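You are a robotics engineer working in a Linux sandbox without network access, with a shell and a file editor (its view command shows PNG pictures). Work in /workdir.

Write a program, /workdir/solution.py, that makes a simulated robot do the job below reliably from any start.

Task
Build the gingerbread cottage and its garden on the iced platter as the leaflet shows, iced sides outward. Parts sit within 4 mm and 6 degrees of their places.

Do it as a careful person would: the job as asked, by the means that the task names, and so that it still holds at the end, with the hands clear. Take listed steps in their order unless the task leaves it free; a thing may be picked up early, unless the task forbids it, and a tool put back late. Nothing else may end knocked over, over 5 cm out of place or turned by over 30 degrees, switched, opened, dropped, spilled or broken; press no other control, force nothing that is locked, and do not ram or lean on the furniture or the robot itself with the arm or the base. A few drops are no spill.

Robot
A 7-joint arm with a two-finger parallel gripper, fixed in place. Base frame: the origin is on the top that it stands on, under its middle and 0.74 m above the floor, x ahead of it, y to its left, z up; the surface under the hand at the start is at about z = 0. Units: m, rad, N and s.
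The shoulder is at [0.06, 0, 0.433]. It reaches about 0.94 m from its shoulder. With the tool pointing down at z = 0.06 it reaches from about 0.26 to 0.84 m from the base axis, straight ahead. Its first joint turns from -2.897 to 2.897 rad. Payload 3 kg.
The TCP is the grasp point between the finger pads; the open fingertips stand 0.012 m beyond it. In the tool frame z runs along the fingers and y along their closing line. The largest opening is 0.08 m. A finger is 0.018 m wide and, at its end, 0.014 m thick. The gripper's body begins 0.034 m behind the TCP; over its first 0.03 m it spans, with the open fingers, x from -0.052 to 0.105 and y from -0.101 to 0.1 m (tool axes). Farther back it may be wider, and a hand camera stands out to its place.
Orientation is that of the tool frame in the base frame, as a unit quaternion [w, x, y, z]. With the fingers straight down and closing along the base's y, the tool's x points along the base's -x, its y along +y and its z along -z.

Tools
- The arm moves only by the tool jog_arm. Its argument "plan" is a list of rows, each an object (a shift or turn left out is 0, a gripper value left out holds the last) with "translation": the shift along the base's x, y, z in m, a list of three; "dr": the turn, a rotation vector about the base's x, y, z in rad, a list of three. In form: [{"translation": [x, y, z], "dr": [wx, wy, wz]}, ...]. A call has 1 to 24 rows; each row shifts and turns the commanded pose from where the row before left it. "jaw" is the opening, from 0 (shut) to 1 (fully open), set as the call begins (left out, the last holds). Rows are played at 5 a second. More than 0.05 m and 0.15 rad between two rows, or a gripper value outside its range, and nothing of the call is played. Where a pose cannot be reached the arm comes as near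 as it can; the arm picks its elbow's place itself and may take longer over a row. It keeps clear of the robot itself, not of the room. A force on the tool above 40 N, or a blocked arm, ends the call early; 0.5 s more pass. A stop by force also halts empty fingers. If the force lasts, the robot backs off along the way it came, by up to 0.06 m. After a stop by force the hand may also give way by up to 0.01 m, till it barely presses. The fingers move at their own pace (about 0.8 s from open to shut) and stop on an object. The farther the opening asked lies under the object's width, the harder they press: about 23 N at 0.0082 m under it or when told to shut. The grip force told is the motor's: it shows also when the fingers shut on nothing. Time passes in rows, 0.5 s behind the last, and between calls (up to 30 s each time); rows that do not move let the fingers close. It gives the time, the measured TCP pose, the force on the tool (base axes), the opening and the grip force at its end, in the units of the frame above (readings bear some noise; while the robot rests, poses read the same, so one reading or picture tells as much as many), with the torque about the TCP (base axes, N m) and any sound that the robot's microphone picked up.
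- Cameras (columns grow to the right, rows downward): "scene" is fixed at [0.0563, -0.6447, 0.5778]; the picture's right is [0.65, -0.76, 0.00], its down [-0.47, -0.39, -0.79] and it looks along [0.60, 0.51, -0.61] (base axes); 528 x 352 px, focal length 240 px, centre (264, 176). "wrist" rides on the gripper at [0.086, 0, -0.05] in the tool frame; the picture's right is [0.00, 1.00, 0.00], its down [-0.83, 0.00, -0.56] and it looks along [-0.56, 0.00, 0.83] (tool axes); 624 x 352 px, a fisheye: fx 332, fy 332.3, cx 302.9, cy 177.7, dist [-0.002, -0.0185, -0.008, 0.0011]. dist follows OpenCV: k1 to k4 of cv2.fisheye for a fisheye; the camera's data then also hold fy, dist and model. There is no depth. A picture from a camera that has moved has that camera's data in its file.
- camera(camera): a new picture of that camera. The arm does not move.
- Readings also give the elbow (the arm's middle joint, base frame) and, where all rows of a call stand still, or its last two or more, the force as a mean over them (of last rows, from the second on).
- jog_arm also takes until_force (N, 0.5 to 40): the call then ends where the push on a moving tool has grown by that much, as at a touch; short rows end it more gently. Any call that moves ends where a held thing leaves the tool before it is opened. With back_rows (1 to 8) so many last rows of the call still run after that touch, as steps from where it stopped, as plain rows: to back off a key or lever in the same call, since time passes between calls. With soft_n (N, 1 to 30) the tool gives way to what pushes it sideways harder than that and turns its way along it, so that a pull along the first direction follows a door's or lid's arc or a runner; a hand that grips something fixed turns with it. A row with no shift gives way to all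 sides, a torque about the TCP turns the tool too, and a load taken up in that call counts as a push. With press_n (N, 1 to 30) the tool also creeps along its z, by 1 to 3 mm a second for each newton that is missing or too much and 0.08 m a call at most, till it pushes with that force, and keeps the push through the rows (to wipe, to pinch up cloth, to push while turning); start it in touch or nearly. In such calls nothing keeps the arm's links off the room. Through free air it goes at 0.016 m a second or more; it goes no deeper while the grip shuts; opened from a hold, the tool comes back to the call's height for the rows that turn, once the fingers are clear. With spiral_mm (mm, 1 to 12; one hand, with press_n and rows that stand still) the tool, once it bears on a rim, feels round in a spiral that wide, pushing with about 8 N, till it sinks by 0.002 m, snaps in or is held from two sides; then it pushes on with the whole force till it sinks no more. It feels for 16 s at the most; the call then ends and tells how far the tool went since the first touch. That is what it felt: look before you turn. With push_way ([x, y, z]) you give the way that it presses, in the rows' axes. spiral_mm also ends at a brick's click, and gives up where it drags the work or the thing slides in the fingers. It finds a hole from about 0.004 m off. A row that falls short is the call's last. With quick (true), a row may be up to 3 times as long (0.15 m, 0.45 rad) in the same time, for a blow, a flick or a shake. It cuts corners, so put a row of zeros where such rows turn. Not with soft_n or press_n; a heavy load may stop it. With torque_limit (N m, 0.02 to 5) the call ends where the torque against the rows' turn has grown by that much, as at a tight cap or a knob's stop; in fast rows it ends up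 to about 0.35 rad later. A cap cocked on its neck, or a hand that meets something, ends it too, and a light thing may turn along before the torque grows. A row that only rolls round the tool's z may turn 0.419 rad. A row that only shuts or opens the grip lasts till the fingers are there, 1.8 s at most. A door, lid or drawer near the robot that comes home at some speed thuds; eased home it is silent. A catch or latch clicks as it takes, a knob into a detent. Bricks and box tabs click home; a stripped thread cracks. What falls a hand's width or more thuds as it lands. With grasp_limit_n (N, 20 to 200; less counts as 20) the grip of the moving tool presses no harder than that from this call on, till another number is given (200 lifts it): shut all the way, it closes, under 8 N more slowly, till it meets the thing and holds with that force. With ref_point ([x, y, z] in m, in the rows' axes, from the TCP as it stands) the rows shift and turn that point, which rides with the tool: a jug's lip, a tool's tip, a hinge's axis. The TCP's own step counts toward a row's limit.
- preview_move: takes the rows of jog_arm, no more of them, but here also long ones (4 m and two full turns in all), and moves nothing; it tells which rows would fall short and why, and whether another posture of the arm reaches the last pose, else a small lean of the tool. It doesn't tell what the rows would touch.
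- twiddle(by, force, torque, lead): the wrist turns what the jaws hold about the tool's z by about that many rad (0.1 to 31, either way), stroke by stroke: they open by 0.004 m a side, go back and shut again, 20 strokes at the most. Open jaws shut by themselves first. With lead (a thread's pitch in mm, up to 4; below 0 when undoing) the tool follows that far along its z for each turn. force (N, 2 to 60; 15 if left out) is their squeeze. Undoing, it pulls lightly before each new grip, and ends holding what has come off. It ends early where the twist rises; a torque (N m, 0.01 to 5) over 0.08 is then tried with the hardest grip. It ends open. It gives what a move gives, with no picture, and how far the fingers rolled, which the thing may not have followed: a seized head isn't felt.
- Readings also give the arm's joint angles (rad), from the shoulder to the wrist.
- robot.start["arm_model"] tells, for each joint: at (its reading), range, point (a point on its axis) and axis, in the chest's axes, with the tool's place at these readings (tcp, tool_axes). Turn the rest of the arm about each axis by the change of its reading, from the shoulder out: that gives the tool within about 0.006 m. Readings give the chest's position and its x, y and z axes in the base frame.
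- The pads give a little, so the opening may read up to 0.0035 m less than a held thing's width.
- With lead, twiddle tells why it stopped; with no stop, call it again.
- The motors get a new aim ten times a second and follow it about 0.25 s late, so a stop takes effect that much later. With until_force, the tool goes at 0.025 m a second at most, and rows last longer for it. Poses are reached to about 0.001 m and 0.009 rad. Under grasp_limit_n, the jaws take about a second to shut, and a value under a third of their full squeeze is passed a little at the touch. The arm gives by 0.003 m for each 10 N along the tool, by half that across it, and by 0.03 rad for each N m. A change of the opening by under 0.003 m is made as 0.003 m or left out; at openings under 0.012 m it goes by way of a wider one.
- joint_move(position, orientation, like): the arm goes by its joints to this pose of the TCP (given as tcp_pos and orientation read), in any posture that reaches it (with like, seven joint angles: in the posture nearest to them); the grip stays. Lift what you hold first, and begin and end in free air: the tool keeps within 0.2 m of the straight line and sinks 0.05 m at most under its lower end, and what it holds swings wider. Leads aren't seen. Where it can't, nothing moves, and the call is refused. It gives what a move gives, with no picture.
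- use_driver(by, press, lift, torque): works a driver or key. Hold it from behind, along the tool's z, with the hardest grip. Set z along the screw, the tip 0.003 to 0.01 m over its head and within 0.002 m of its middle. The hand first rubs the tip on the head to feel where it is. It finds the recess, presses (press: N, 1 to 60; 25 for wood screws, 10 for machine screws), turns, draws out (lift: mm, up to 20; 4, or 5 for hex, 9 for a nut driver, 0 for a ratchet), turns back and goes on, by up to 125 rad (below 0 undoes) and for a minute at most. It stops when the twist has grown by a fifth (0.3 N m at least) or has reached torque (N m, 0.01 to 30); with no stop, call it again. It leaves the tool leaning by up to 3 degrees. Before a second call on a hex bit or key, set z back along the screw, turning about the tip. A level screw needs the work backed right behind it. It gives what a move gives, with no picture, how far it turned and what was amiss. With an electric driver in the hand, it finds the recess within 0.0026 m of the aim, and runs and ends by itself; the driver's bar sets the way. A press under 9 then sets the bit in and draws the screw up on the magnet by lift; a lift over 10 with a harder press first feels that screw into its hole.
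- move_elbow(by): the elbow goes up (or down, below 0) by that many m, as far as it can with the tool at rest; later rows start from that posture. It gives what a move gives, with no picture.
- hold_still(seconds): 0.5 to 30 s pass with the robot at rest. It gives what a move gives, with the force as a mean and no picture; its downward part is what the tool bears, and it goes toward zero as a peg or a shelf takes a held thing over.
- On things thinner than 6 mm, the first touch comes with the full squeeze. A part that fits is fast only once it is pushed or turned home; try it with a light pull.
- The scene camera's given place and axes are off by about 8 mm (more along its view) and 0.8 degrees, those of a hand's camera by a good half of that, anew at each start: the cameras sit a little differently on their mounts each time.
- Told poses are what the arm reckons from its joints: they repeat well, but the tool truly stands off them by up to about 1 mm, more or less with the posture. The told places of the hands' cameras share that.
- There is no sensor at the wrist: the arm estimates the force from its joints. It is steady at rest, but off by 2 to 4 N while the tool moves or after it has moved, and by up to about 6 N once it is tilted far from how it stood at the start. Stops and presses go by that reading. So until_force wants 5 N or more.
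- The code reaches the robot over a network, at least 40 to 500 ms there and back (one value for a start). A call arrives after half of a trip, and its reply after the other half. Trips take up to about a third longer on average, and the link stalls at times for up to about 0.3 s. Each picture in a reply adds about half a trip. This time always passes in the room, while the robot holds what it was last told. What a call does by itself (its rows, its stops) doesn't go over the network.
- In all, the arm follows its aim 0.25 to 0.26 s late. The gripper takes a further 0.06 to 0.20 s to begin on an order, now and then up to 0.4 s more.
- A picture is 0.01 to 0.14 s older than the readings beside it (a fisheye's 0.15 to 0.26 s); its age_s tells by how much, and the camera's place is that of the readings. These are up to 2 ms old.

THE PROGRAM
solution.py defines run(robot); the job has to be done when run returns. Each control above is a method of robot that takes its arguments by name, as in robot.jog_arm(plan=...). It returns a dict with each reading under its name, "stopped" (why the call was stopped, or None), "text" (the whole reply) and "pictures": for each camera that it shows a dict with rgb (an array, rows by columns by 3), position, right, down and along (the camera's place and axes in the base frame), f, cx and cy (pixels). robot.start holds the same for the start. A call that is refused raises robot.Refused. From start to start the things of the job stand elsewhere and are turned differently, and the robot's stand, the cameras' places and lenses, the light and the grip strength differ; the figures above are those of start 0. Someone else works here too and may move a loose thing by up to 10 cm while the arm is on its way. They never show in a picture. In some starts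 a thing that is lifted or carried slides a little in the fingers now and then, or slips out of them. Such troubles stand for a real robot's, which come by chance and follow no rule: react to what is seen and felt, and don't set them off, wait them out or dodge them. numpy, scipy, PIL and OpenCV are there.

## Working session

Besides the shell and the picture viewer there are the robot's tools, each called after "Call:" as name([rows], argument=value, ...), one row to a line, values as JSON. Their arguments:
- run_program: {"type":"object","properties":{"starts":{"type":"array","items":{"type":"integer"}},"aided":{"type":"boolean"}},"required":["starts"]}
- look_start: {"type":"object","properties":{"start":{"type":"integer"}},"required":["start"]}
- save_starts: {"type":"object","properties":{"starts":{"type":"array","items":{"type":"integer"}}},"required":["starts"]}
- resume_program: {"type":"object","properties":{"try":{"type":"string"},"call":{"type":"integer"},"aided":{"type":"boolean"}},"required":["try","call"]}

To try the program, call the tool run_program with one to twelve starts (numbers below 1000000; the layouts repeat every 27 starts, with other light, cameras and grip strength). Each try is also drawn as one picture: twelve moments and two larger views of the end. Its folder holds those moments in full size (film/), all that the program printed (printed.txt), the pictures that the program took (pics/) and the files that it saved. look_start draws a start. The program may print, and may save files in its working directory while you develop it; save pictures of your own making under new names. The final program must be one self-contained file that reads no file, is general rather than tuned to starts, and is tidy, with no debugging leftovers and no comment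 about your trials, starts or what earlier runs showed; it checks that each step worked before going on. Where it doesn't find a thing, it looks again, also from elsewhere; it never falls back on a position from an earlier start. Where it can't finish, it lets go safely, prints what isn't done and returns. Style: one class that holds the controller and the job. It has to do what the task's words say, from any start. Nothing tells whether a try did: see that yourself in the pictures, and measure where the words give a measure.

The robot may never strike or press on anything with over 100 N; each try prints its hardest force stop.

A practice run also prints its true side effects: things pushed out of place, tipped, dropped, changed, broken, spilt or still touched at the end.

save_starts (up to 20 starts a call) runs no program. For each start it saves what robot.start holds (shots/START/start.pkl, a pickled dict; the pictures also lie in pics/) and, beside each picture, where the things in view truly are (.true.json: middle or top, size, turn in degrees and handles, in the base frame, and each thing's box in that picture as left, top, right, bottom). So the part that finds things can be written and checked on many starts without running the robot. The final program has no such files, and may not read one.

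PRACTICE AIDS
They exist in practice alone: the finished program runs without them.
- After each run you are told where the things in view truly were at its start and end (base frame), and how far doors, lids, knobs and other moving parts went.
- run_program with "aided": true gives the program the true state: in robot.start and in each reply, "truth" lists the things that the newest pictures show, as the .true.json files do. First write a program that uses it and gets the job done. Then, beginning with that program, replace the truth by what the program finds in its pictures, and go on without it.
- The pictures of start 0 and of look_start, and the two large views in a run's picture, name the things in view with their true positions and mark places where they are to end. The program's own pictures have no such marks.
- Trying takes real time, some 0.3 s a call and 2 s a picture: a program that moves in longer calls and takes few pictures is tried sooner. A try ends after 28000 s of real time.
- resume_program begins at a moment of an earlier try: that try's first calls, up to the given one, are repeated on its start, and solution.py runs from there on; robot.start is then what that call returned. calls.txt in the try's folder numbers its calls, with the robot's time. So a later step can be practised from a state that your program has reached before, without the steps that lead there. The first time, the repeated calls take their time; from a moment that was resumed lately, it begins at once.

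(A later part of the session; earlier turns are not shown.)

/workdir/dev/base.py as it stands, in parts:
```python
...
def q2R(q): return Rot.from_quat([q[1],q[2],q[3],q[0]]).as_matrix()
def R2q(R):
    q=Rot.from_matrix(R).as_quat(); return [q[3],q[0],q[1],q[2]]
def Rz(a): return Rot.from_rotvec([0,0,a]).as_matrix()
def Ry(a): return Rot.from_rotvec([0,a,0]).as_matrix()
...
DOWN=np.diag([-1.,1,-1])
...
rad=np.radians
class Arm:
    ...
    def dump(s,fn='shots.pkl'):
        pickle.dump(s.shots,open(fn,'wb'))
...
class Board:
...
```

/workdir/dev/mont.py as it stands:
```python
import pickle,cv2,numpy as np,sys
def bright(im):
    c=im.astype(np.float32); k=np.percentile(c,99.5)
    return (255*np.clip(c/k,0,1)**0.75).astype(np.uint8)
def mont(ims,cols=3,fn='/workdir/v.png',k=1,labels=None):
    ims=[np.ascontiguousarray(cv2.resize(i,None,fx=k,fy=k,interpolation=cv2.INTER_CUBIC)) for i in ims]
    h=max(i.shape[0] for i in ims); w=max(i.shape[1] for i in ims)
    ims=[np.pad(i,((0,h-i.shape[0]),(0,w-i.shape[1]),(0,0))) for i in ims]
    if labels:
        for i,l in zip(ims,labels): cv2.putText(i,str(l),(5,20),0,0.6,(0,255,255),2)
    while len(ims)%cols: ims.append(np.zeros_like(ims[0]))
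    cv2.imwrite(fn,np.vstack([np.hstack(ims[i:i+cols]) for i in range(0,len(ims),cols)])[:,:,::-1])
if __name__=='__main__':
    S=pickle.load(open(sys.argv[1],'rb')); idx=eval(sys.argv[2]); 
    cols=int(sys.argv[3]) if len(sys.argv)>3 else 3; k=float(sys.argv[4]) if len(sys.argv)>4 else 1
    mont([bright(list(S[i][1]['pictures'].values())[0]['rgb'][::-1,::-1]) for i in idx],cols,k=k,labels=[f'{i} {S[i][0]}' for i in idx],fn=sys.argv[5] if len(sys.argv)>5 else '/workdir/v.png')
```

View /workdir/v.png

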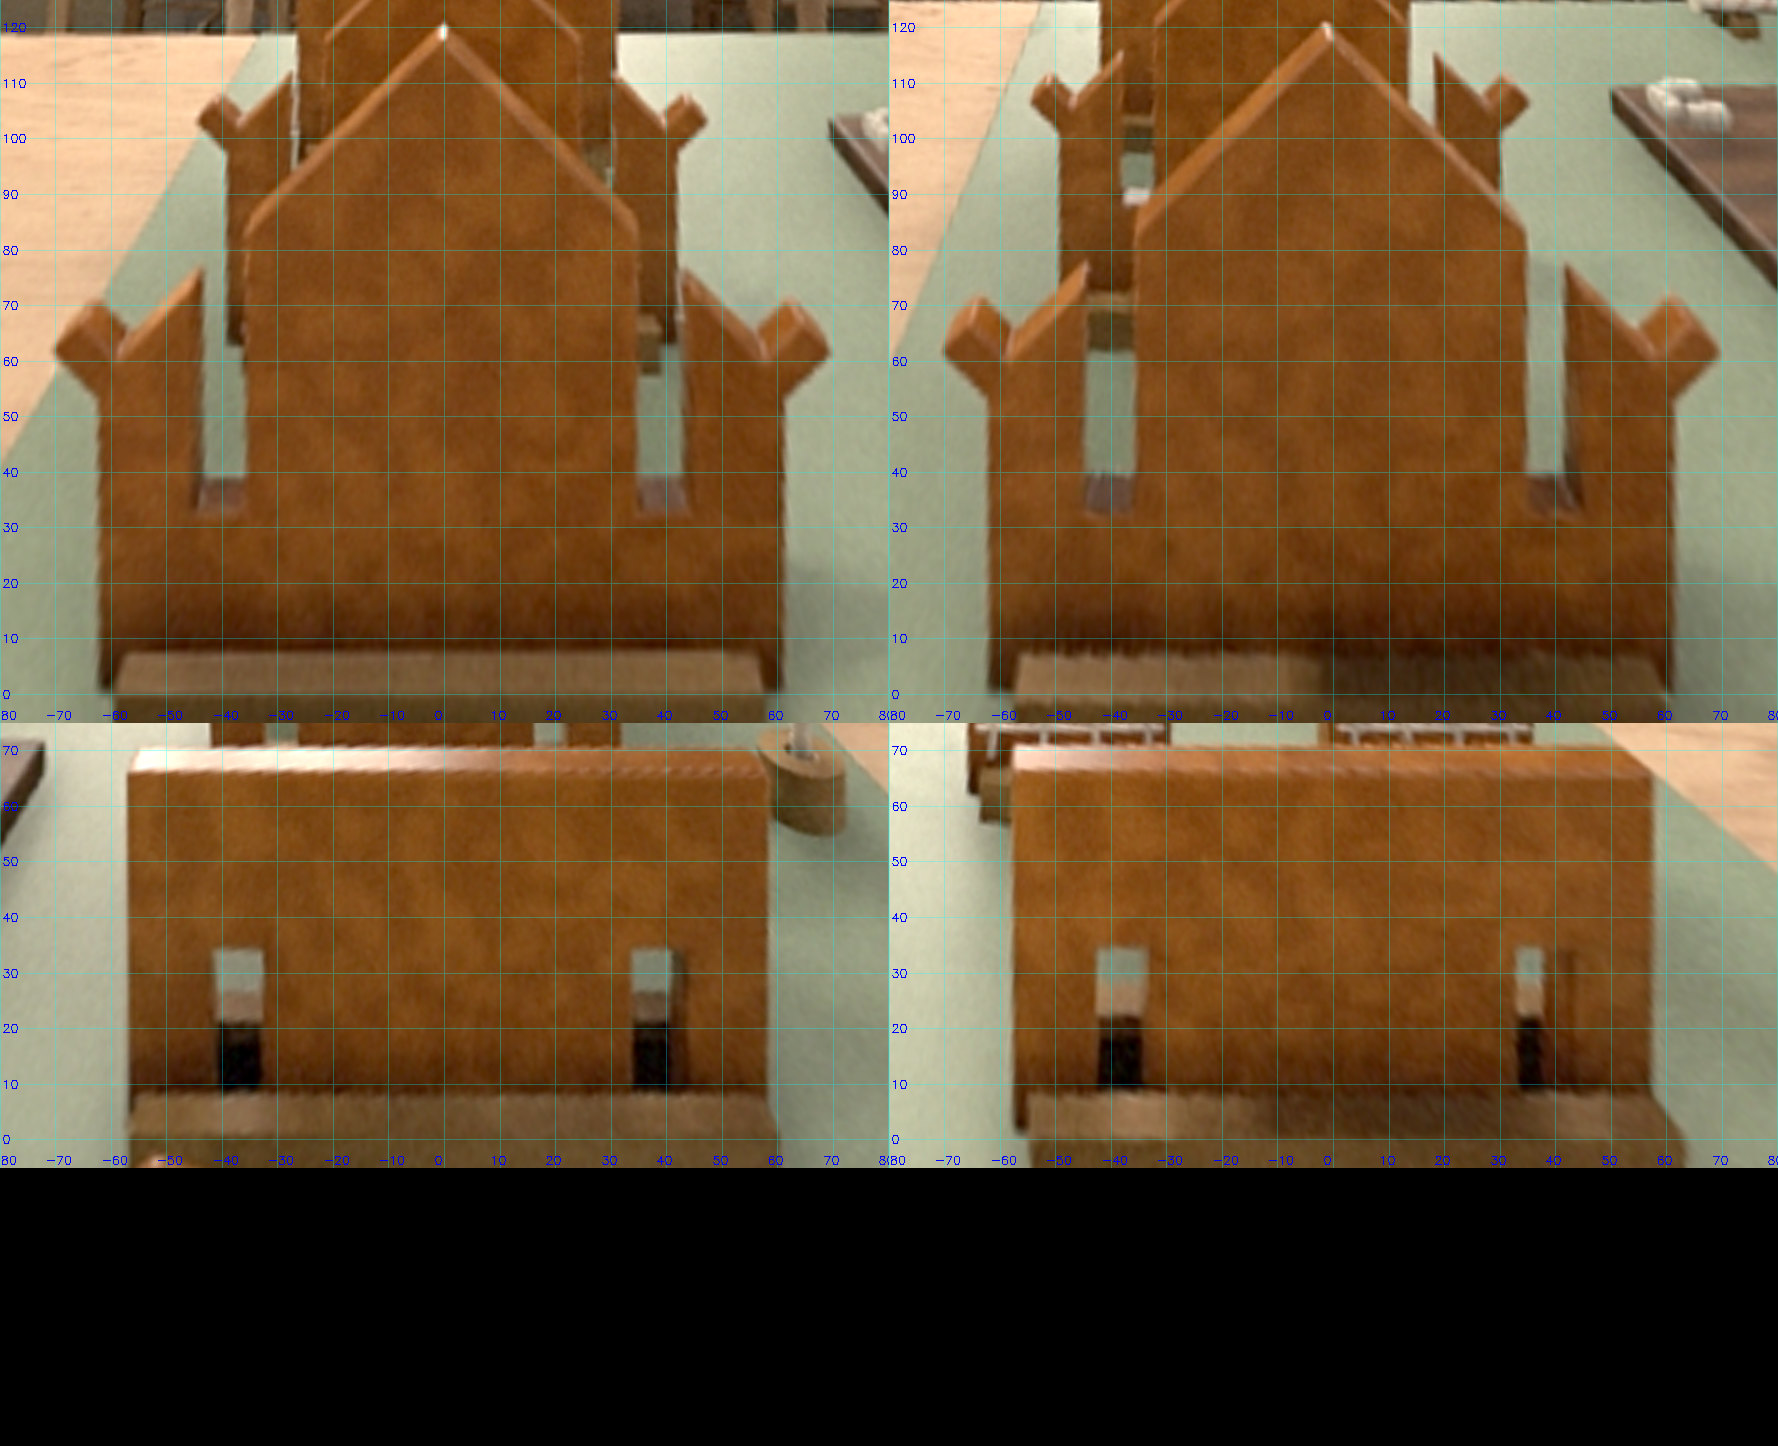

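View /workdir/v2.png

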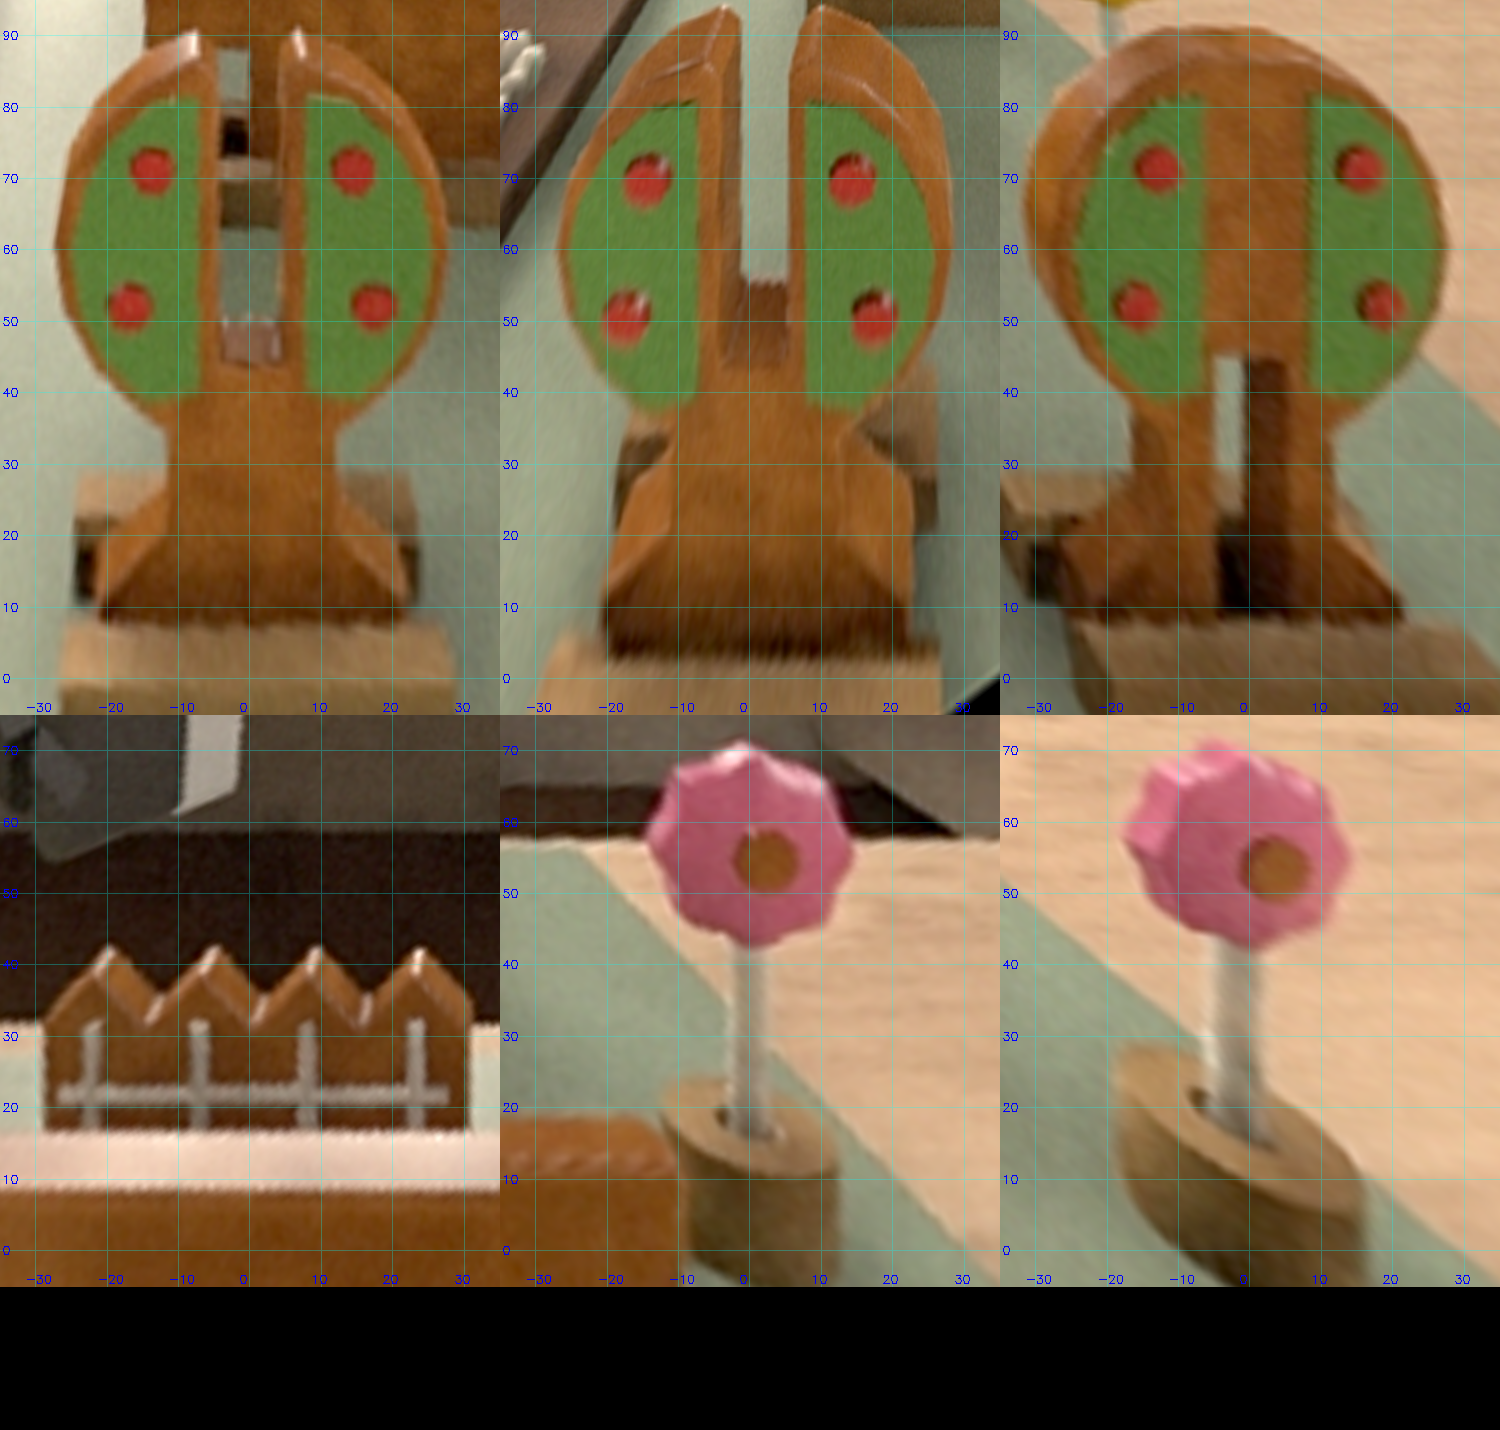

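```bash
cd /workdir
cat > dev/kin.py <<'E'
import numpy as np,pickle
from base import *
class Kin:
    def __init__(s,start):
        m=start['arm_model']; s.q0=np.array(m['at']); s.lim=np.array(m['range'])
        o=np.array(start['chest position']); A=np.array(start['chest axes']).T
        s.pt=o+np.array(m['point'])@A.T; ax=np.array(m['axis'])@A.T; s.ax=ax/np.linalg.norm(ax,axis=1,keepdims=True)
        s.p0=o+A@np.array(m['tcp']); s.R0=A@np.array(m['tool_axes']).T
        s.K=np.array([np.cross(np.eye(3),a) for a in s.ax]); s.K2=s.K@s.K
    def fk(s,q):
        d=q-s.q0; E=np.eye(3)+np.sin(d)[:,None,None]*s.K+(1-np.cos(d))[:,None,None]*s.K2
        R=np.eye(3); t=np.zeros(3); P=np.empty((7,3)); A=np.empty((7,3))
        for i in range(7):
            P[i]=R@s.pt[i]+t; A[i]=R@s.ax[i]; R=R@E[i]; t=P[i]-R@s.pt[i]
        return R@s.p0+t,R@s.R0,P,A
    def ik(s,p,R,q,n=60):
        q=q.copy(); mid=s.lim.mean(1); half=(s.lim[:,1]-s.lim[:,0])/2
        for it in range(n):
            pp,RR,P,A=s.fk(q); e=np.r_[p-pp,0.3*cv2.Rodrigues(R@RR.T)[0].ravel()]
            J=np.r_[np.cross(A,pp-P).T,0.3*A.T]; Ji=J.T@np.linalg.inv(J@J.T+1e-4*np.eye(6))
            x=(q-mid)/half; g=-0.6*x**7; g[2]-=0.1*q[2]
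            dq=Ji@e+(np.eye(7)-Ji@J)@g*(it<n-8)
            q=np.clip(q+dq*min(1,0.4/max(abs(dq).max(),1e-9)),s.lim[:,0],s.lim[:,1])
        return q,np.linalg.norm(e)
    def solve(s,p,R):
        best=None; a=np.arctan2(p[1],p[0]-0.06)
        for q7 in(-2.6,-0.8,1.0):
            for sw in(0,):
                q,e=s.ik(p,R,np.array([a,0.3,sw,2.0,0,0.8,q7]))
                m=min((q-s.lim[:,0]).min(),(s.lim[:,1]-q).min(),q[3]-0.47) if e<5e-4 else -e
                if best is None or m>best[0]: best=(m,q)
        return best
LAY={'A':(.52,.235,0),'B':(.42,.335,0),'C':(.52,.185,0),'D':(.4985,-.0955,-45),'E':(.47,.285,0),'F':(.47,.235,0)}
def T(p,R=np.eye(3)):
    M=np.eye(4); M[:3,:3]=R; M[:3,3]=np.array(p)/1000; return M
def grasp(u,w,tilt,side):
    z=np.array([0,np.sin(rad(tilt)),-np.cos(rad(tilt))]); x=side*np.array([0,np.cos(rad(tilt)),np.sin(rad(tilt))])
    return T([0,u,w],np.array([x,np.cross(z,x),z]).T)
K=Kin(pickle.load(open('/workdir/shots/0/start.pkl','rb')))
def margins(M):
    out=[]
    for k,(x,y,a) in LAY.items():
        W=T([x*1000,y*1000,0],Rz(rad(a)))@M; out.append(K.solve(W[:3,3],W[:3,:3])[0])
    return ' '.join(f'{m:5.2f}' if m>=0 else f'{m*1000:5.0f}' for m in out)
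E
cat > dev/reach.py <<'E'
from kin import *
def row(name,src,dst,g,*a):
    print(f'{name:8s}{str(a):22s}',margins(src@g),' | ',margins(dst@g))
def roof(sg): return T([-25,-45+sg*60.3,87.3],Rz(rad(90*sg))@Ry(rad(-45)))
Y=lambda p,a=0:T(p,Rz(rad(a)))
for side in(1,-1):
    a=(0,103,0,side); row('heart',Y([-85,-285,12]),Y([-63,-45,24],180),grasp(*a),*a); row('door',Y([-5,-285,12]),Y([13,-45,24]),grasp(*a),*a)
    a=(0,58,0,side)
    row('wall+',Y([0,250,12]),Y([-25,-5,24],90),grasp(*a),*a); row('wall-',Y([80,250,12]),Y([-25,-85,24],-90),grasp(*a),*a)
for sg in(1,-1):
    for a in((0,72,0,1),(0,72,0,-1),(-55,53,42,1),(55,53,-42,-1)): row(f'roof{sg}',Y([160,-285,12]),roof(sg),grasp(*a),*a)
for a in((-15,75,0,-1),(-15,75,0,1),(-15,75,15,-1)): row('fork',Y([-85,210,12]),Y([-40,100,24]),grasp(*a),*a)
for y in(90,-90): a=(0,78,0,-1); row('arch',Y([-85,315,12]),Y([-40,100,24],y),grasp(*a),*a)
for t in(0,15,25,35,45):
  for s in(-1,1): a=(-10,30,t,s); row('fence',Y([160,315,12]),Y([73,5,24],180),grasp(*a),*a)
for t in(0,15,25,35):
  for s in(-1,1): a=(0,58,t,s); row('pink',Y([80,360,12]),Y([40,118,24]),grasp(*a),*a)
E
cd dev; time python3 reach.py
```

```text
heart   (0, 103, 0, 1)          0.36  0.22  0.38  0.23  0.27  0.27  |   0.48  0.41  0.43  0.29  0.43  0.35
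door    (0, 103, 0, 1)          0.58  0.34  0.60  0.36  0.44  0.44  |   0.69  0.55  0.70  0.55  0.63  0.62
wall+   (0, 58, 0, 1)           0.29  0.42  0.35  0.45  0.36  0.39  |   0.71  0.63  0.65  0.49  0.65  0.59
wall-   (0, 58, 0, 1)           0.19  0.25  0.31  0.29  0.18  0.23  |   0.62  0.49  0.59  0.43  0.54  0.49
heart   (0, 103, 0, -1)         0.34  0.21  0.37  0.22  0.25  0.26  |   0.55  0.51  0.49  0.40  0.51  0.43
door    (0, 103, 0, -1)         0.56  0.30  0.58  0.33  0.40  0.41  |   0.71  0.59  0.66  0.48  0.63  0.56
wall+   (0, 58, 0, -1)          0.80  0.75  0.87  0.90  0.78  0.87  |   0.71  0.63  0.65  0.51  0.65  0.58
wall-   (0, 58, 0, -1)          0.64  0.62  0.73  0.79  0.64  0.74  |   0.62  0.48  0.58  0.45  0.55  0.50
roof1   (0, 72, 0, 1)           0.88  0.84  0.88  0.88  0.91  0.96  |   0.67  0.54  0.64  0.46  0.59  0.53
roof1   (0, 72, 0, -1)          0.93  0.80  0.92  0.86  0.95  0.96  |   0.54  0.28  0.52  0.42  0.53  0.48
roof1   (-55, 53, 42, 1)        0.73  0.96  0.68  0.89  0.86  0.83  |   0.85  0.99  0.86  1.01  0.93  0.96
roof1   (55, 53, -42, -1)       0.78  0.92  0.80  0.93  0.86  0.88  |    -12    -4  0.12    -9   -66   -22
roof-1  (0, 72, 0, 1)           0.88  0.84  0.88  0.88  0.91  0.96  |   0.92  0.91  0.83  0.72  0.90  0.78
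roof-1  (0, 72, 0, -1)          0.93  0.80  0.92  0.86  0.95  0.96  |   0.91  0.89  0.82  0.71  0.89  0.78
roof-1  (-55, 53, 42, 1)        0.73  0.96  0.68  0.89  0.86  0.83  |   0.52  0.57  0.44  0.39  0.53  0.43
roof-1  (55, 53, -42, -1)       0.78  0.92  0.80  0.93  0.86  0.88  |   0.70  0.81  0.76  0.89  0.77  0.83
fork    (-15, 75, 0, -1)        0.95  0.98  0.83  0.81  0.97  0.85  |   0.80  0.80  0.70  0.61  0.78  0.67
fork    (-15, 75, 0, 1)         0.47  0.60  0.47  0.61  0.54  0.55  |   0.55  0.55  0.63  0.53  0.47  0.54
fork    (-15, 75, 15, -1)       0.78  0.74  0.75  0.70  0.75  0.72  |   0.80  0.72  0.73  0.67  0.76  0.71
arch    (0, 78, 0, -1)          0.85  0.74  0.94  0.93  0.81  0.91  |   0.83  0.84  0.73  0.64  0.82  0.70
arch    (0, 78, 0, -1)          0.85  0.74  0.94  0.93  0.81  0.91  |   0.83  0.84  0.73  0.64  0.82  0.70
fence   (-10, 30, 0, -1)         -36   -38    -7  0.38   -33    -1  |   0.66  0.53  0.73  0.70  0.60  0.69
fence   (-10, 30, 0, 1)          -63   -61   -17    -2   -71   -44  |   0.91  0.88  0.91  0.81  0.91  0.86
fence   (-10, 30, 15, -1)        -14    -9  0.37  0.49    -7  0.41  |   0.46  0.36  0.55  0.49  0.40  0.49
fence   (-10, 30, 15, 1)         -25   -66  0.26  0.26   -38  0.21  |   0.88  0.93  0.92  0.94  0.92  0.96
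fence   (-10, 30, 25, -1)       0.12  0.24  0.41  0.51  0.25  0.44  |   0.34  0.36  0.42  0.37  0.28  0.37
fence   (-10, 30, 25, 1)        0.07  0.10  0.37  0.47  0.19  0.40  |   0.84  0.88  0.89  0.96  0.87  0.92
fence   (-10, 30, 35, -1)       0.25  0.29  0.42  0.52  0.30  0.45  |   0.23  0.35  0.30  0.33  0.27  0.28
fence   (-10, 30, 35, 1)        0.24  0.27  0.41  0.51  0.28  0.44  |   0.78  0.81  0.84  0.91  0.81  0.87
fence   (-10, 30, 45, -1)       0.26  0.30  0.41  0.51  0.30  0.45  |   0.17  0.32  0.19  0.33  0.26  0.27
fence   (-10, 30, 45, 1)        0.26  0.30  0.41  0.51  0.30  0.45  |   0.70  0.72  0.76  0.83  0.72  0.79
pink    (0, 58, 0, -1)           -13   -32  0.46  0.52   -19  0.44  |   0.94  0.96  0.98  0.90  0.96  0.95
pink    (0, 58, 0, 1)            -62   -32  0.02  0.17   -28  0.08  |   0.49  0.42  0.57  0.50  0.41  0.50
pink    (0, 58, 15, -1)         0.40  0.21  0.57  0.61  0.37  0.56  |   0.91  0.82  0.89  0.79  0.86  0.83
pink    (0, 58, 15, 1)          0.09  0.03  0.27  0.21  0.02  0.18  |   0.73  0.59  0.83  0.80  0.67  0.78
pink    (0, 58, 25, -1)         0.46  0.39  0.59  0.63  0.44  0.58  |   0.94  0.83  0.95  0.87  0.88  0.89
pink    (0, 58, 25, 1)          0.30  0.08  0.47  0.41  0.21  0.39  |   0.95  0.88  0.99  0.90  0.95  0.94
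pink    (0, 58, 35, -1)         0.47  0.41  0.59  0.63  0.46  0.59  |   0.94  0.93  0.98  0.93  0.96  0.99
pink    (0, 58, 35, 1)          0.46  0.34  0.58  0.62  0.44  0.58  |   0.94  0.92  0.99  0.93  0.96  0.99
real	0m9.218s
user	0m9.258s
sys	0m0.072s
```

```bash
cd /workdir; cat > dev/e3.py <<'E'
def roofT(sg): return T([-25,-45+sg*60.3,87.3],Rz(rad(90*sg))@Ry(rad(-45)))
Y=lambda p,a=0:T(p,Rz(rad(a)))
def endgrasp(w,lean):
    return T([0,0,w],Ry(rad(-lean))@DOWN)
STICK=T([0,0,8.5],Rz(rad(90))@DOWN)
JOBS=[('door',Y([-5,-285,12]),Y([13,-45,24]),grasp(0,103,0,-1),8,8),
('heart',Y([-85,-285,12]),Y([-63,-45,24],180),grasp(0,103,0,-1),8,8),
('wall',Y([0,250,12]),Y([-25,-5,24],90),grasp(0,59,0,-1),8,80),
('wall',Y([80,250,12]),Y([-25,-85,24],-90),grasp(0,59,0,-1),8,80),
('roof',Y([80,-285,12]),roofT(-1),grasp(0,74,0,-1),8,10),
('roof',Y([160,-285,12]),roofT(1),grasp(-59,55,42,1),8,10),
('stick',T([165,0,27]),T([-25,-45,151],Rz(rad(90))),grasp(0,7.5,0,-1),12,8),
('forked',Y([-85,210,12]),Y([-40,100,24]),grasp(-15,75,0,-1),8,8),
('arched',Y([-85,315,12]),Y([-40,100,24],-90),grasp(0,78,0,-1),8,88),
('fence',Y([160,210,12]),Y([73,5,24],180),endgrasp(27,18),60,8),
('fence',Y([160,315,12]),Y([73,-95,24]),grasp(-20,27,50,1),8,8),
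('yellow',Y([0,360,12]),Y([60,75,24],180),grasp(0,57,15,-1),6,14),
('pink',Y([80,360,12]),Y([40,118,24],180),grasp(0,57,18,-1),6,14)]
def up(M,h,d=(0,0,1)):
    M=M.copy(); M[:3,3]+=np.array(d)*h/1000; return M
def run(robot):
    K=Kin(robot.start); B=Board(robot.start['truth'])
    o=np.round(B.o/0.005)*0.005 if B.yaw==0 else np.array([0.705,-0.135,0])/np.sqrt(2)
    W=T(o*1000,B.R); Wi=np.linalg.inv(W); st={'r':robot.start}; shots=[]
    def cur(): return np.array(st['r']['tcp_pos']),q2R(st['r']['orientation'])
    def note(tag,r):
        st['r']=r
        if r['stopped'] or 'sound' in r['text']: print('   !!',tag,r['stopped'],[l for l in r['text'].split('\n') if not l.startswith(('chest','elbow','joint'))])
        return r
    def line(M,step=30,**kw):
        M=W@M; p,R=cur(); d=M[:3,3]-p; w=Rot.from_matrix(M[:3,:3]@R.T).as_rotvec()
        n=int(min(22,max(1,np.ceil(np.linalg.norm(d)*1000/step),np.ceil(np.linalg.norm(w)/0.12))))
        r=note('line',robot.jog_arm(plan=[{'translation':list(d/n),'dr':list(w/n)}]*n+[{}],**kw))
        return r,np.round((np.array(r['tcp_pos'])-M[:3,3])*1000,1)
    def jump(M,q):
        M=W@M; q,e=K.ik(M[:3,3],M[:3,:3],q,20)
        r=note('jump',robot.joint_move(position=list(M[:3,3]),orientation=R2q(M[:3,:3]),like=list(q)))
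        print('  jump',r['t'],round(e,4),np.round(np.array(r['joint angles'])-q,2),np.round((np.array(r['tcp_pos'])-M[:3,3])*1000,1))
    def snap(tag,name,exp):
        r=robot.camera(camera='wrist'); r['read']={k:st['r'][k] for k in('tcp_pos','orientation','joint angles','opening')}; r['W']=W; r['exp']=exp; shots.append((name+' '+tag,r))
        tr=r['truth']; tr=tr if isinstance(tr,list) else tr['things']
        c=[(np.linalg.norm(np.array(t['centre'])-cur()[0]),t) for t in tr if name in t['name']]
        if c:
            t=min(c,key=lambda a:a[0])[1]; print('  ',tag,np.round((Wi@np.r_[t['centre'],1])[:3]*1000,1),t['yaw']-B.yaw,t['tilt'],'exp origin',np.round(exp[:3,3]*1000,1))
        pickle.dump(shots,open('shots.pkl','wb'))
    p,R=cur(); line(Wi@T([p[0]*1000,p[1]*1000,370],R)); line(T([40,0,370],B.R.T@DOWN))
    for name,src,dst,g,wd,ins in JOBS:
        print(name)
        A=src@g; D=dst@g; qa=K.solve((W@A)[:3,3],(W@A)[:3,:3])[1]; qd=K.solve((W@D)[:3,3],(W@D)[:3,:3])[1]
        hi=lambda M:up(M,270-M[2,3]*1000)
        jump(hi(A),qa); ap=-A[:3,2]
        line(up(A,40,ap),jaw=min(1,(wd+18)/80)); snap('prepick',name,src)
        r,e=line(A,10); r=note('grip',robot.jog_arm(plan=[{}]*3,jaw=0)); print('  grip',e,r['opening'],r['gripper_force'],r['wrist_force'])
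        line(up(A,25),6); snap('lifted',name,up(src,25)); line(hi(A))
        jump(hi(D),qd); n=dst[:3,0] if name=='roof' else (0,0,1)
        line(up(D,ins+12,n)); snap('preplace',name,up(dst,ins+12,n))
        r,e=line(up(D,max(0.5,ins-15),n),2,until_force=10); print('  in',e,r['wrist_force'])
        if ins>16: r,e=line(up(D,0.5),4,until_force=10); print('  in',e,r['wrist_force'])
        r=note('open',robot.jog_arm(plan=[{}]*3,jaw=min(1,(wd+8)/80)))
        line(up(D,35,-D[:3,2]),8); snap('placed',name,dst); line(hi(up(D,35,-D[:3,2])))
    line(T([40,0,300],Rz(rad(180))@DOWN)); snap('end','xx',np.eye(4))
E
(cat dev/base.py; sed -n '3,/^K=Kin/p' dev/kin.py | sed '$d'; cat dev/e3.py) > solution.py
```

```text
(no output)
```

Call:
run_program(starts=[0], aided=true)

```text
start 0: the program ran to its end; ended at 404 s after 215 calls; force stops 0; side effects: gc fence0 broken; picture: runs/006_start0/film.png
truly, at the start (base frame, m): gingerbread door gable middle [0.515, -0.05, 0.071], turned 90.0 degrees; gingerbread heart gable middle [0.435, -0.05, 0.071], turned 90.0 degrees; gingerbread wall middle [0.52, 0.485, 0.045], turned 90.0 degrees; gingerbread wall middle [0.6, 0.485, 0.045], turned 90.0 degrees; gingerbread roof middle [0.6, -0.05, 0.053], turned 90.0 degrees; gingerbread roof middle [0.68, -0.05, 0.053], turned 90.0 degrees; striped candy stick middle [0.685, 0.235, 0.027], turned 179.0 degrees; forked gingerbread tree middle [0.435, 0.445, 0.056], turned 90.0 degrees; arched gingerbread tree middle [0.435, 0.55, 0.056], turned 90.0 degrees; gingerbread fence middle [0.68, 0.445, 0.031], turned 90.0 degrees; gingerbread fence middle [0.68, 0.55, 0.031], turned 90.0 degrees; yellow flower lollipop middle [0.52, 0.595, 0.046], turned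 90.0 degrees; pink flower lollipop middle [0.6, 0.595, 0.046], turned 90.0 degrees; gingerbread cottage leaflet middle [0.251, 0.218, 0.133], turned 85.0 degrees; iced platter middle [0.52, 0.235, 0.025], turned 90.0 degrees; green pastry board middle [0.56, 0.235, 0.014], turned 90.0 degrees
truly, at the end (base frame, m): gingerbread door gable middle [0.533, 0.19, 0.083], turned 90.0 degrees; gingerbread heart gable middle [0.457, 0.189, 0.083], turned -90.0 degrees; gingerbread wall middle [0.495, 0.229, 0.057], turned 180.0 degrees; gingerbread wall middle [0.496, 0.15, 0.057], turned 0.0 degrees; gingerbread roof middle [0.495, 0.157, 0.115], turned 0.0 degrees; gingerbread roof middle [0.494, 0.222, 0.115], turned -180.0 degrees; striped candy stick middle [0.494, 0.189, 0.149], turned 90.0 degrees; forked gingerbread tree middle [0.48, 0.335, 0.068], turned 90.0 degrees; arched gingerbread tree middle [0.481, 0.335, 0.068], turned 0.0 degrees; gingerbread fence middle [0.592, 0.239, 0.043], turned -90.0 degrees; gingerbread fence middle [0.593, 0.141, 0.043], turned 90.0 degrees; yellow flower lollipop middle [0.58, 0.31, 0.058], turned -91.0 degrees; pink flower lollipop middle [0.56, 0.352, 0.058], turned -90.0 degrees; iced platter middle [0.52, 0.235, 0.025], turned 90.0 degrees; green pastry board middle [0.56, 0.235, 0.014], turned 90.0 degrees; gingerbread cottage leaflet middle [0.251, 0.218, 0.133], turned 85.0 degrees
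 lies on the row's line, as far along as the tool got ['t: 267.2', 'tcp_pos: [0.479, 0.3354, 0.1234]', 'orientation: [0.002, 0.0, 1.0, -0.002]', 'wrist_force: [-0.5, -1.2, 1.4]', 'wrist_torque: [0.05, -0.17, -0.02]', 'opening: 0.007', 'gripper_force: 22.7', "stopped in row 15: the force on the tool changed by as much as was asked; the commanded pose now lies on the row's line, as far along as the tool got"]
  in [-1.   0.4 20.9] [-0.5, -1.2, 1.4]
   placed [-39. 100.  68.] 0.0 0 exp origin [-40. 100.  24.]
fence
  jump 274.8 0.0 [ 0.01  0.   -0.01  0.    0.02 -0.   -0.01] [-0.3 -0.2  0. ]
   prepick [160. 210.  31.] 90.0 0 exp origin [160. 210.  12.]
  grip [-0.2 -0.1  1.1] 0.0526 20.1 [0.1, -1.3, 1.2]
   lifted [161. 210.  55.] 90.0 0 exp origin [160. 210.  37.]
  jump 291.6 0.0 [-0.04  0.    0.04 -0.   -0.02  0.    0.01] [ 0.3 -0.3  0.3]
   preplace [72.  5. 60.] -90.0 0 exp origin [73.  5. 44.]
  in [ 0.9 -0.1  2.2] [-0.8, -3.0, 7.2]
   placed [72.  4. 43.] -90.0 0 exp origin [73.  5. 24.]
fence
  jump 310.8 0.0 [-0.03 -0.    0.05  0.   -0.04 -0.02  0.01] [-0.2  0.1 -0.5]
   prepick [160. 315.  31.] 90.0 0 exp origin [160. 315.  12.]
  grip [-0.3  0.1 -0.7] 0.0068 22.7 [3.3, -2.5, 2.8]
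   lifted [160. 317.  55.] 90.0 0 exp origin [160. 315.  37.]
  jump 324.7 0.0 [-0.  0.  0. -0. -0.  0.  0.] [-0.1 -0.3  0.2]
   preplace [ 72. -94.  62.] 90.0 0 exp origin [ 73. -95.  44.]
  in [-0.4 -0.8 -0. ] [2.8, -4.3, 0.9]
   placed [ 73. -94.  43.] 90.0 0 exp origin [ 73. -95.  24.]
yellow
  jump 340.3 0.0 [-0.02  0.    0.03 -0.   -0.03 -0.    0.01] [ 0.1  0.4 -0.3]
   prepick [  0. 360.  46.] 90.0 0 exp origin [  0. 360.  12.]
  grip [-0.5  0.8 -0.4] 0.0068 23.1 [0.7, -2.3, 2.4]
   lifted [  1. 359.  70.] 90.0 1 exp origin [  0. 360.  37.]
  jump 356.1 0.0 [-0.02 -0.04  0.03  0.01 -0.05 -0.03  0.03] [ 0.3 -0.2  0.1]
   preplace [60. 74. 84.] -90.0 1 exp origin [60. 75. 50.]
  in [0.1 0.2 0.4] [-0.1, -1.7, 3.0]
   placed [60. 75. 58.] -91.0 0 exp origin [60. 75. 24.]
pink
  jump 373.1 0.0 [-0.   -0.    0.01  0.   -0.01 -0.    0.  ] [ 0.  -0.5  0. ]
   prepick [ 80. 360.  46.] 90.0 0 exp origin [ 80. 360.  12.]
  grip [-0.2 -0.2  0.4] 0.0067 23.2 [1.5, -2.0, 2.8]
   lifted [ 80. 361.  68.] 90.0 1 exp origin [ 80. 360.  37.]
  jump 388.4 0.0 [-0.01 -0.05  0.04  0.01 -0.05 -0.04  0.02] [-0.1  0.4 -0.4]
   preplace [ 40. 116.  84.] -90.0 1 exp origin [ 40. 118.  50.]
  in [ 0.1 -0.   0.2] [-2.0, -1.2, 2.8]
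   placed [ 40. 117.  58.] -90.0 1 exp origin [ 40. 118.  24.]
```

```bash
cd /workdir; cut -c1-420 runs/006_start0/printed.txt | head -75
```

```text
door
  jump 7.9 0.0 [ 0.55  0.   -0.55 -0.    0.01  0.   -0.01] [-0.4 -0.1  0.4]
   prepick [  -5. -285.   71.] 90.0 0 exp origin [  -5. -285.   12.]
  grip [-0.5  0.9 -0.3] 0.0067 23.0 [0.6, -1.6, 2.0]
   lifted [  -6. -286.   96.] 90.0 0 exp origin [  -5. -285.   37.]
  jump 19.9 0.0 [ 0.02 -0.   -0.02  0.    0.   -0.01 -0.  ] [0.  0.6 0.3]
   preplace [ 13. -47. 102.] 90.0 0 exp origin [ 13. -45.  44.]
  in [-0.3 -0.2  0.1] [0.3, 0.9, -0.1]
   placed [ 12. -46.  83.] 90.0 0 exp origin [ 13. -45.  24.]
heart
  jump 33.2 0.0 [ 0.05  0.01 -0.05  0.   -0.03 -0.    0.02] [-0.4 -0.3 -0.4]
   prepick [ -85. -285.   71.] 90.0 0 exp origin [ -85. -285.   12.]
  grip [0.4 0.2 0.2] 0.007 22.6 [-1.0, -1.4, 2.4]
   lifted [ -85. -285.   95.] 90.0 0 exp origin [ -85. -285.   37.]
  jump 49.4 0.0 [-0.25  0.01  0.25 -0.    0.02  0.   -0.01] [-0.3  0.5 -0.6]
   preplace [-63. -46. 103.] -90.0 0 exp origin [-63. -45.  44.]
  in [0.4 0.6 1.1] [0.4, -1.0, 0.4]
   placed [-63. -44.  83.] -90.0 0 exp origin [-63. -45.  24.]
wall
  jump 65.4 0.0 [-0.03  0.    0.04 -0.   -0.03  0.01  0.02] [ 0.2 -0.   0.1]
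   prepick [  0. 250.  45.] 90.0 0 exp origin [  0. 250.  12.]
  grip [ 0.2 -0.2 -0.2] 0.0074 22.7 [-0.3, -2.0, 2.1]
   lifted [  0. 250.  69.] 90.0 0 exp origin [  0. 250.  37.]
  jump 79.8 0.0 [ 0.06  0.   -0.06 -0.    0.01 -0.   -0.  ] [ 0.3  0.1 -0.2]
   preplace [-27.  -6. 150.] 180.0 0 exp origin [-25.  -5. 116.]
  in [ 0.7 -0.   1. ] [-0.6, -1.9, -0.1]
  in [ 1.   0.2 -0.6] [-0.1, -1.6, 1.4]
   placed [-25.  -6.  57.] 180.0 0 exp origin [-25.  -5.  24.]
wall
  jump 99.8 0.0 [-0.03  0.    0.04 -0.   -0.03  0.    0.02] [-0.5  0.4  0.2]
   prepick [ 80. 250.  45.] 90.0 0 exp origin [ 80. 250.  12.]
  grip [-0.2 -0.  -0.4] 0.0074 23.5 [-0.4, -1.3, 2.1]
   lifted [ 79. 250.  70.] 90.0 0 exp origin [ 80. 250.  37.]
  jump 113.4 0.0 [-0.1   0.    0.1   0.    0.01 -0.   -0.01] [ 0.4 -0.  -0.3]
   preplace [-25. -86. 149.] 0.0 0 exp origin [-25. -85. 116.]
  in [-1.  -0.1  0.6] [0.7, -0.9, 1.2]
  in [1.  0.3 0.3] [0.2, -0.9, 1.4]
   placed [-24. -85.  57.] 0.0 0 exp origin [-25. -85.  24.]
roof
  jump 133.5 0.0 [ 0.02  0.   -0.02 -0.    0.01 -0.   -0.01] [ 0.1  0.2 -0.6]
   prepick [  80. -285.   53.] 90.0 0 exp origin [  80. -285.   12.]
  grip [-0.1  0.1  0. ] 0.007 22.5 [1.0, -1.5, 1.3]
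   lifted [  79. -285.   77.] 90.0 0 exp origin [  80. -285.   37.]
  jump 148.6 0.0 [-0.02 -0.    0.03 -0.   -0.01  0.   -0.  ] [0.1 0.5 0. ]
   preplace [-25. -93. 131.] -1.0 45 exp origin [ -25.  -120.9  102.9]
  in [0.1 0.7 1.3] [-0.6, -1.6, 2.0]
   placed [-25. -77. 115.] 0.0 45 exp origin [ -25.  -105.3   87.3]
roof
  jump 162.5 0.0 [ 0.02  0.   -0.02 -0.    0.01  0.01  0.  ] [ 0.   0.1 -0.4]
   prepick [ 160. -285.   53.] 90.0 0 exp origin [ 160. -285.   12.]
  grip [ 0.2 -0.1  0. ] 0.007 23.5 [3.3, -4.0, -0.3]
   lifted [ 158. -284.   78.] 91.0 1 exp origin [ 160. -285.   37.]
  jump 176.3 0.0 [-0.02 -0.    0.02  0.   -0.01 -0.01  0.01] [-0.6  0.1 -0.1]
   preplace [-25.   1. 131.] -180.0 45 exp origin [-25.   30.9 102.9]
  in [-0.5 -0.4 -0. ] [2.3, -0.4, 0.3]
   placed [-26. -13. 115.] 180.0 45 exp origin [-25.   15.3  87.3]
stick
  jump 189.9 0.0 [-0.02 -0.    0.03 -0.   -0.02 -0.    0.01] [0.3 0.1 0. ]
   prepick [165.  -0.  27.] -180.0 90 exp origin [165.   0.  27.]
  grip [ 0.1 -0.2  0.4] 0.0108 23.1 [0.8, -0.9, 0.3]
   lifted [165.  -0.  51.] 39.0 90 exp origin [165.   0.  52.]
  jump 204.2 0.0 [-0.04  0.    0.04 -0.    0.    0.    0.  ] [ 0.2 -0.  -0.3]
   preplace [-26. -45. 171.] 158.0 90 exp origin [-25. -45. 171.]
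  in [-0.1  0.4  0.4] [0.6, -0.9, 2.0]
   placed [-26. -46. 149.] 90.0 90 exp origin [-25. -45. 151.]
forked
  jump 218.7 0.0 [-0.05 -0.    0.06  0.   -0.02 -0.    0.02] [-0.1  0.4  0.4]
   prepick [-85. 210.  56.] 90.0 0 exp origin [-85. 210.  12.]
  grip [ 0.4  0.2 -0.2] 0.0068 23.4 [0.6, -2.4, 1.2]
   lifted [-85. 210.  80.] 89.0 1 exp origin [-85. 210.  37.]
  jump 230.8 0.0 [-0.01 -0.    0.01  0.    0.   -0.   -0.  ] [-0.1 -0.4 -0.1]
   preplace [-40. 100.  87.] 90.0 0 exp origin [-40. 100.  44.]
  in [0.3 0.7 0.7] [-0.1, -0.9, 1.2]
   placed [-40. 100.  68.] 90.0 0 exp origin [-40. 100.  24.]
arched
```

View /workdir/runs/006_start0/film.png

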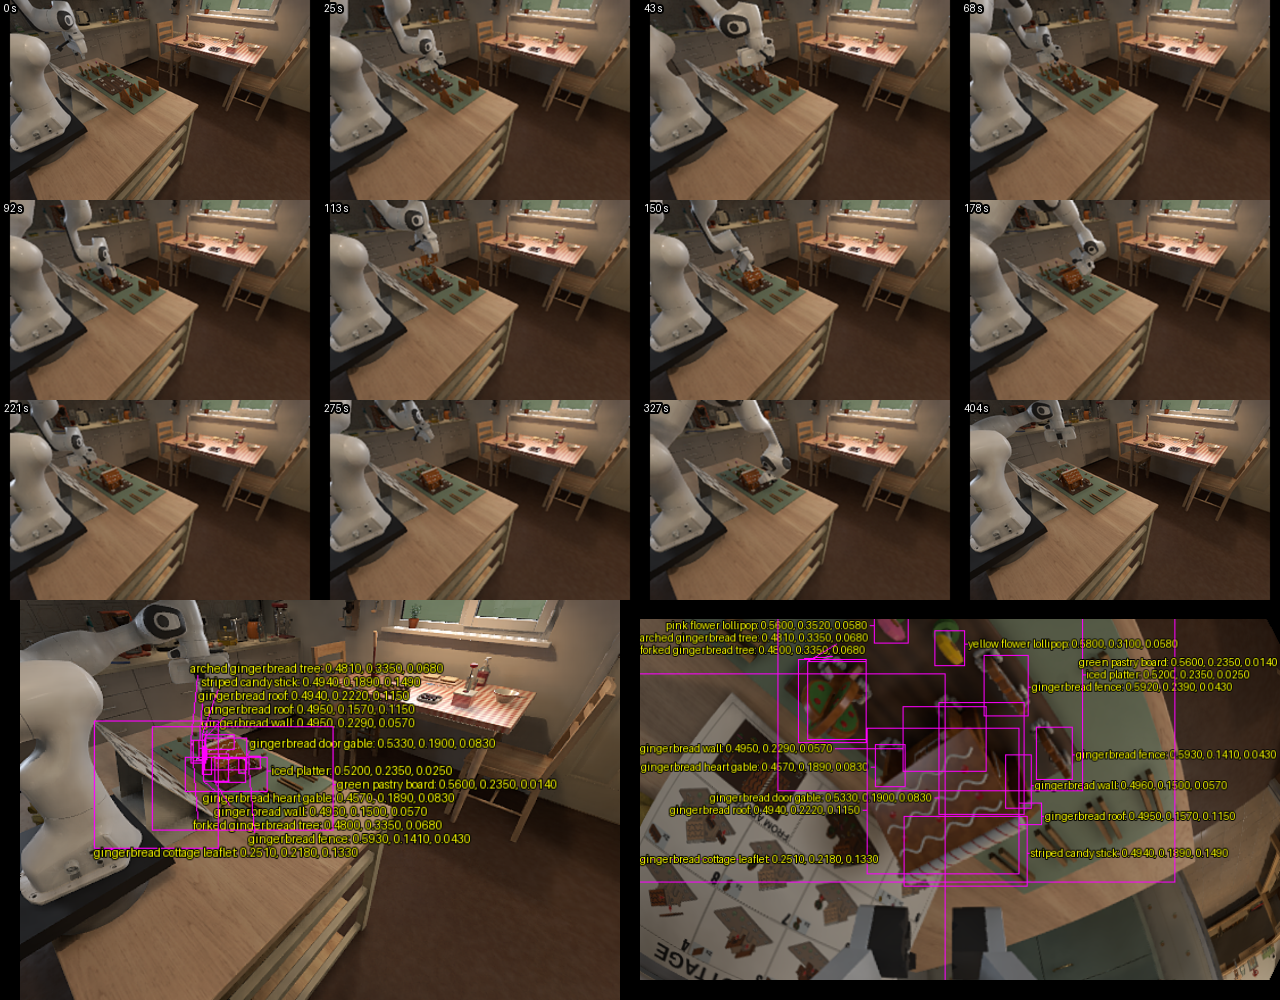

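```bash
cd /workdir
python3 dev/mont.py runs/006_start0/shots.pkl "[0,1,2,8,10,11,16,18,20,22,24,26]" 3 1 v.png;  python3 dev/mont.py runs/006_start0/shots.pkl "[28,30,32,34,35,39,40,42,44,46,48,50]" 3 1 v2.png
```

```text
(no output)
```

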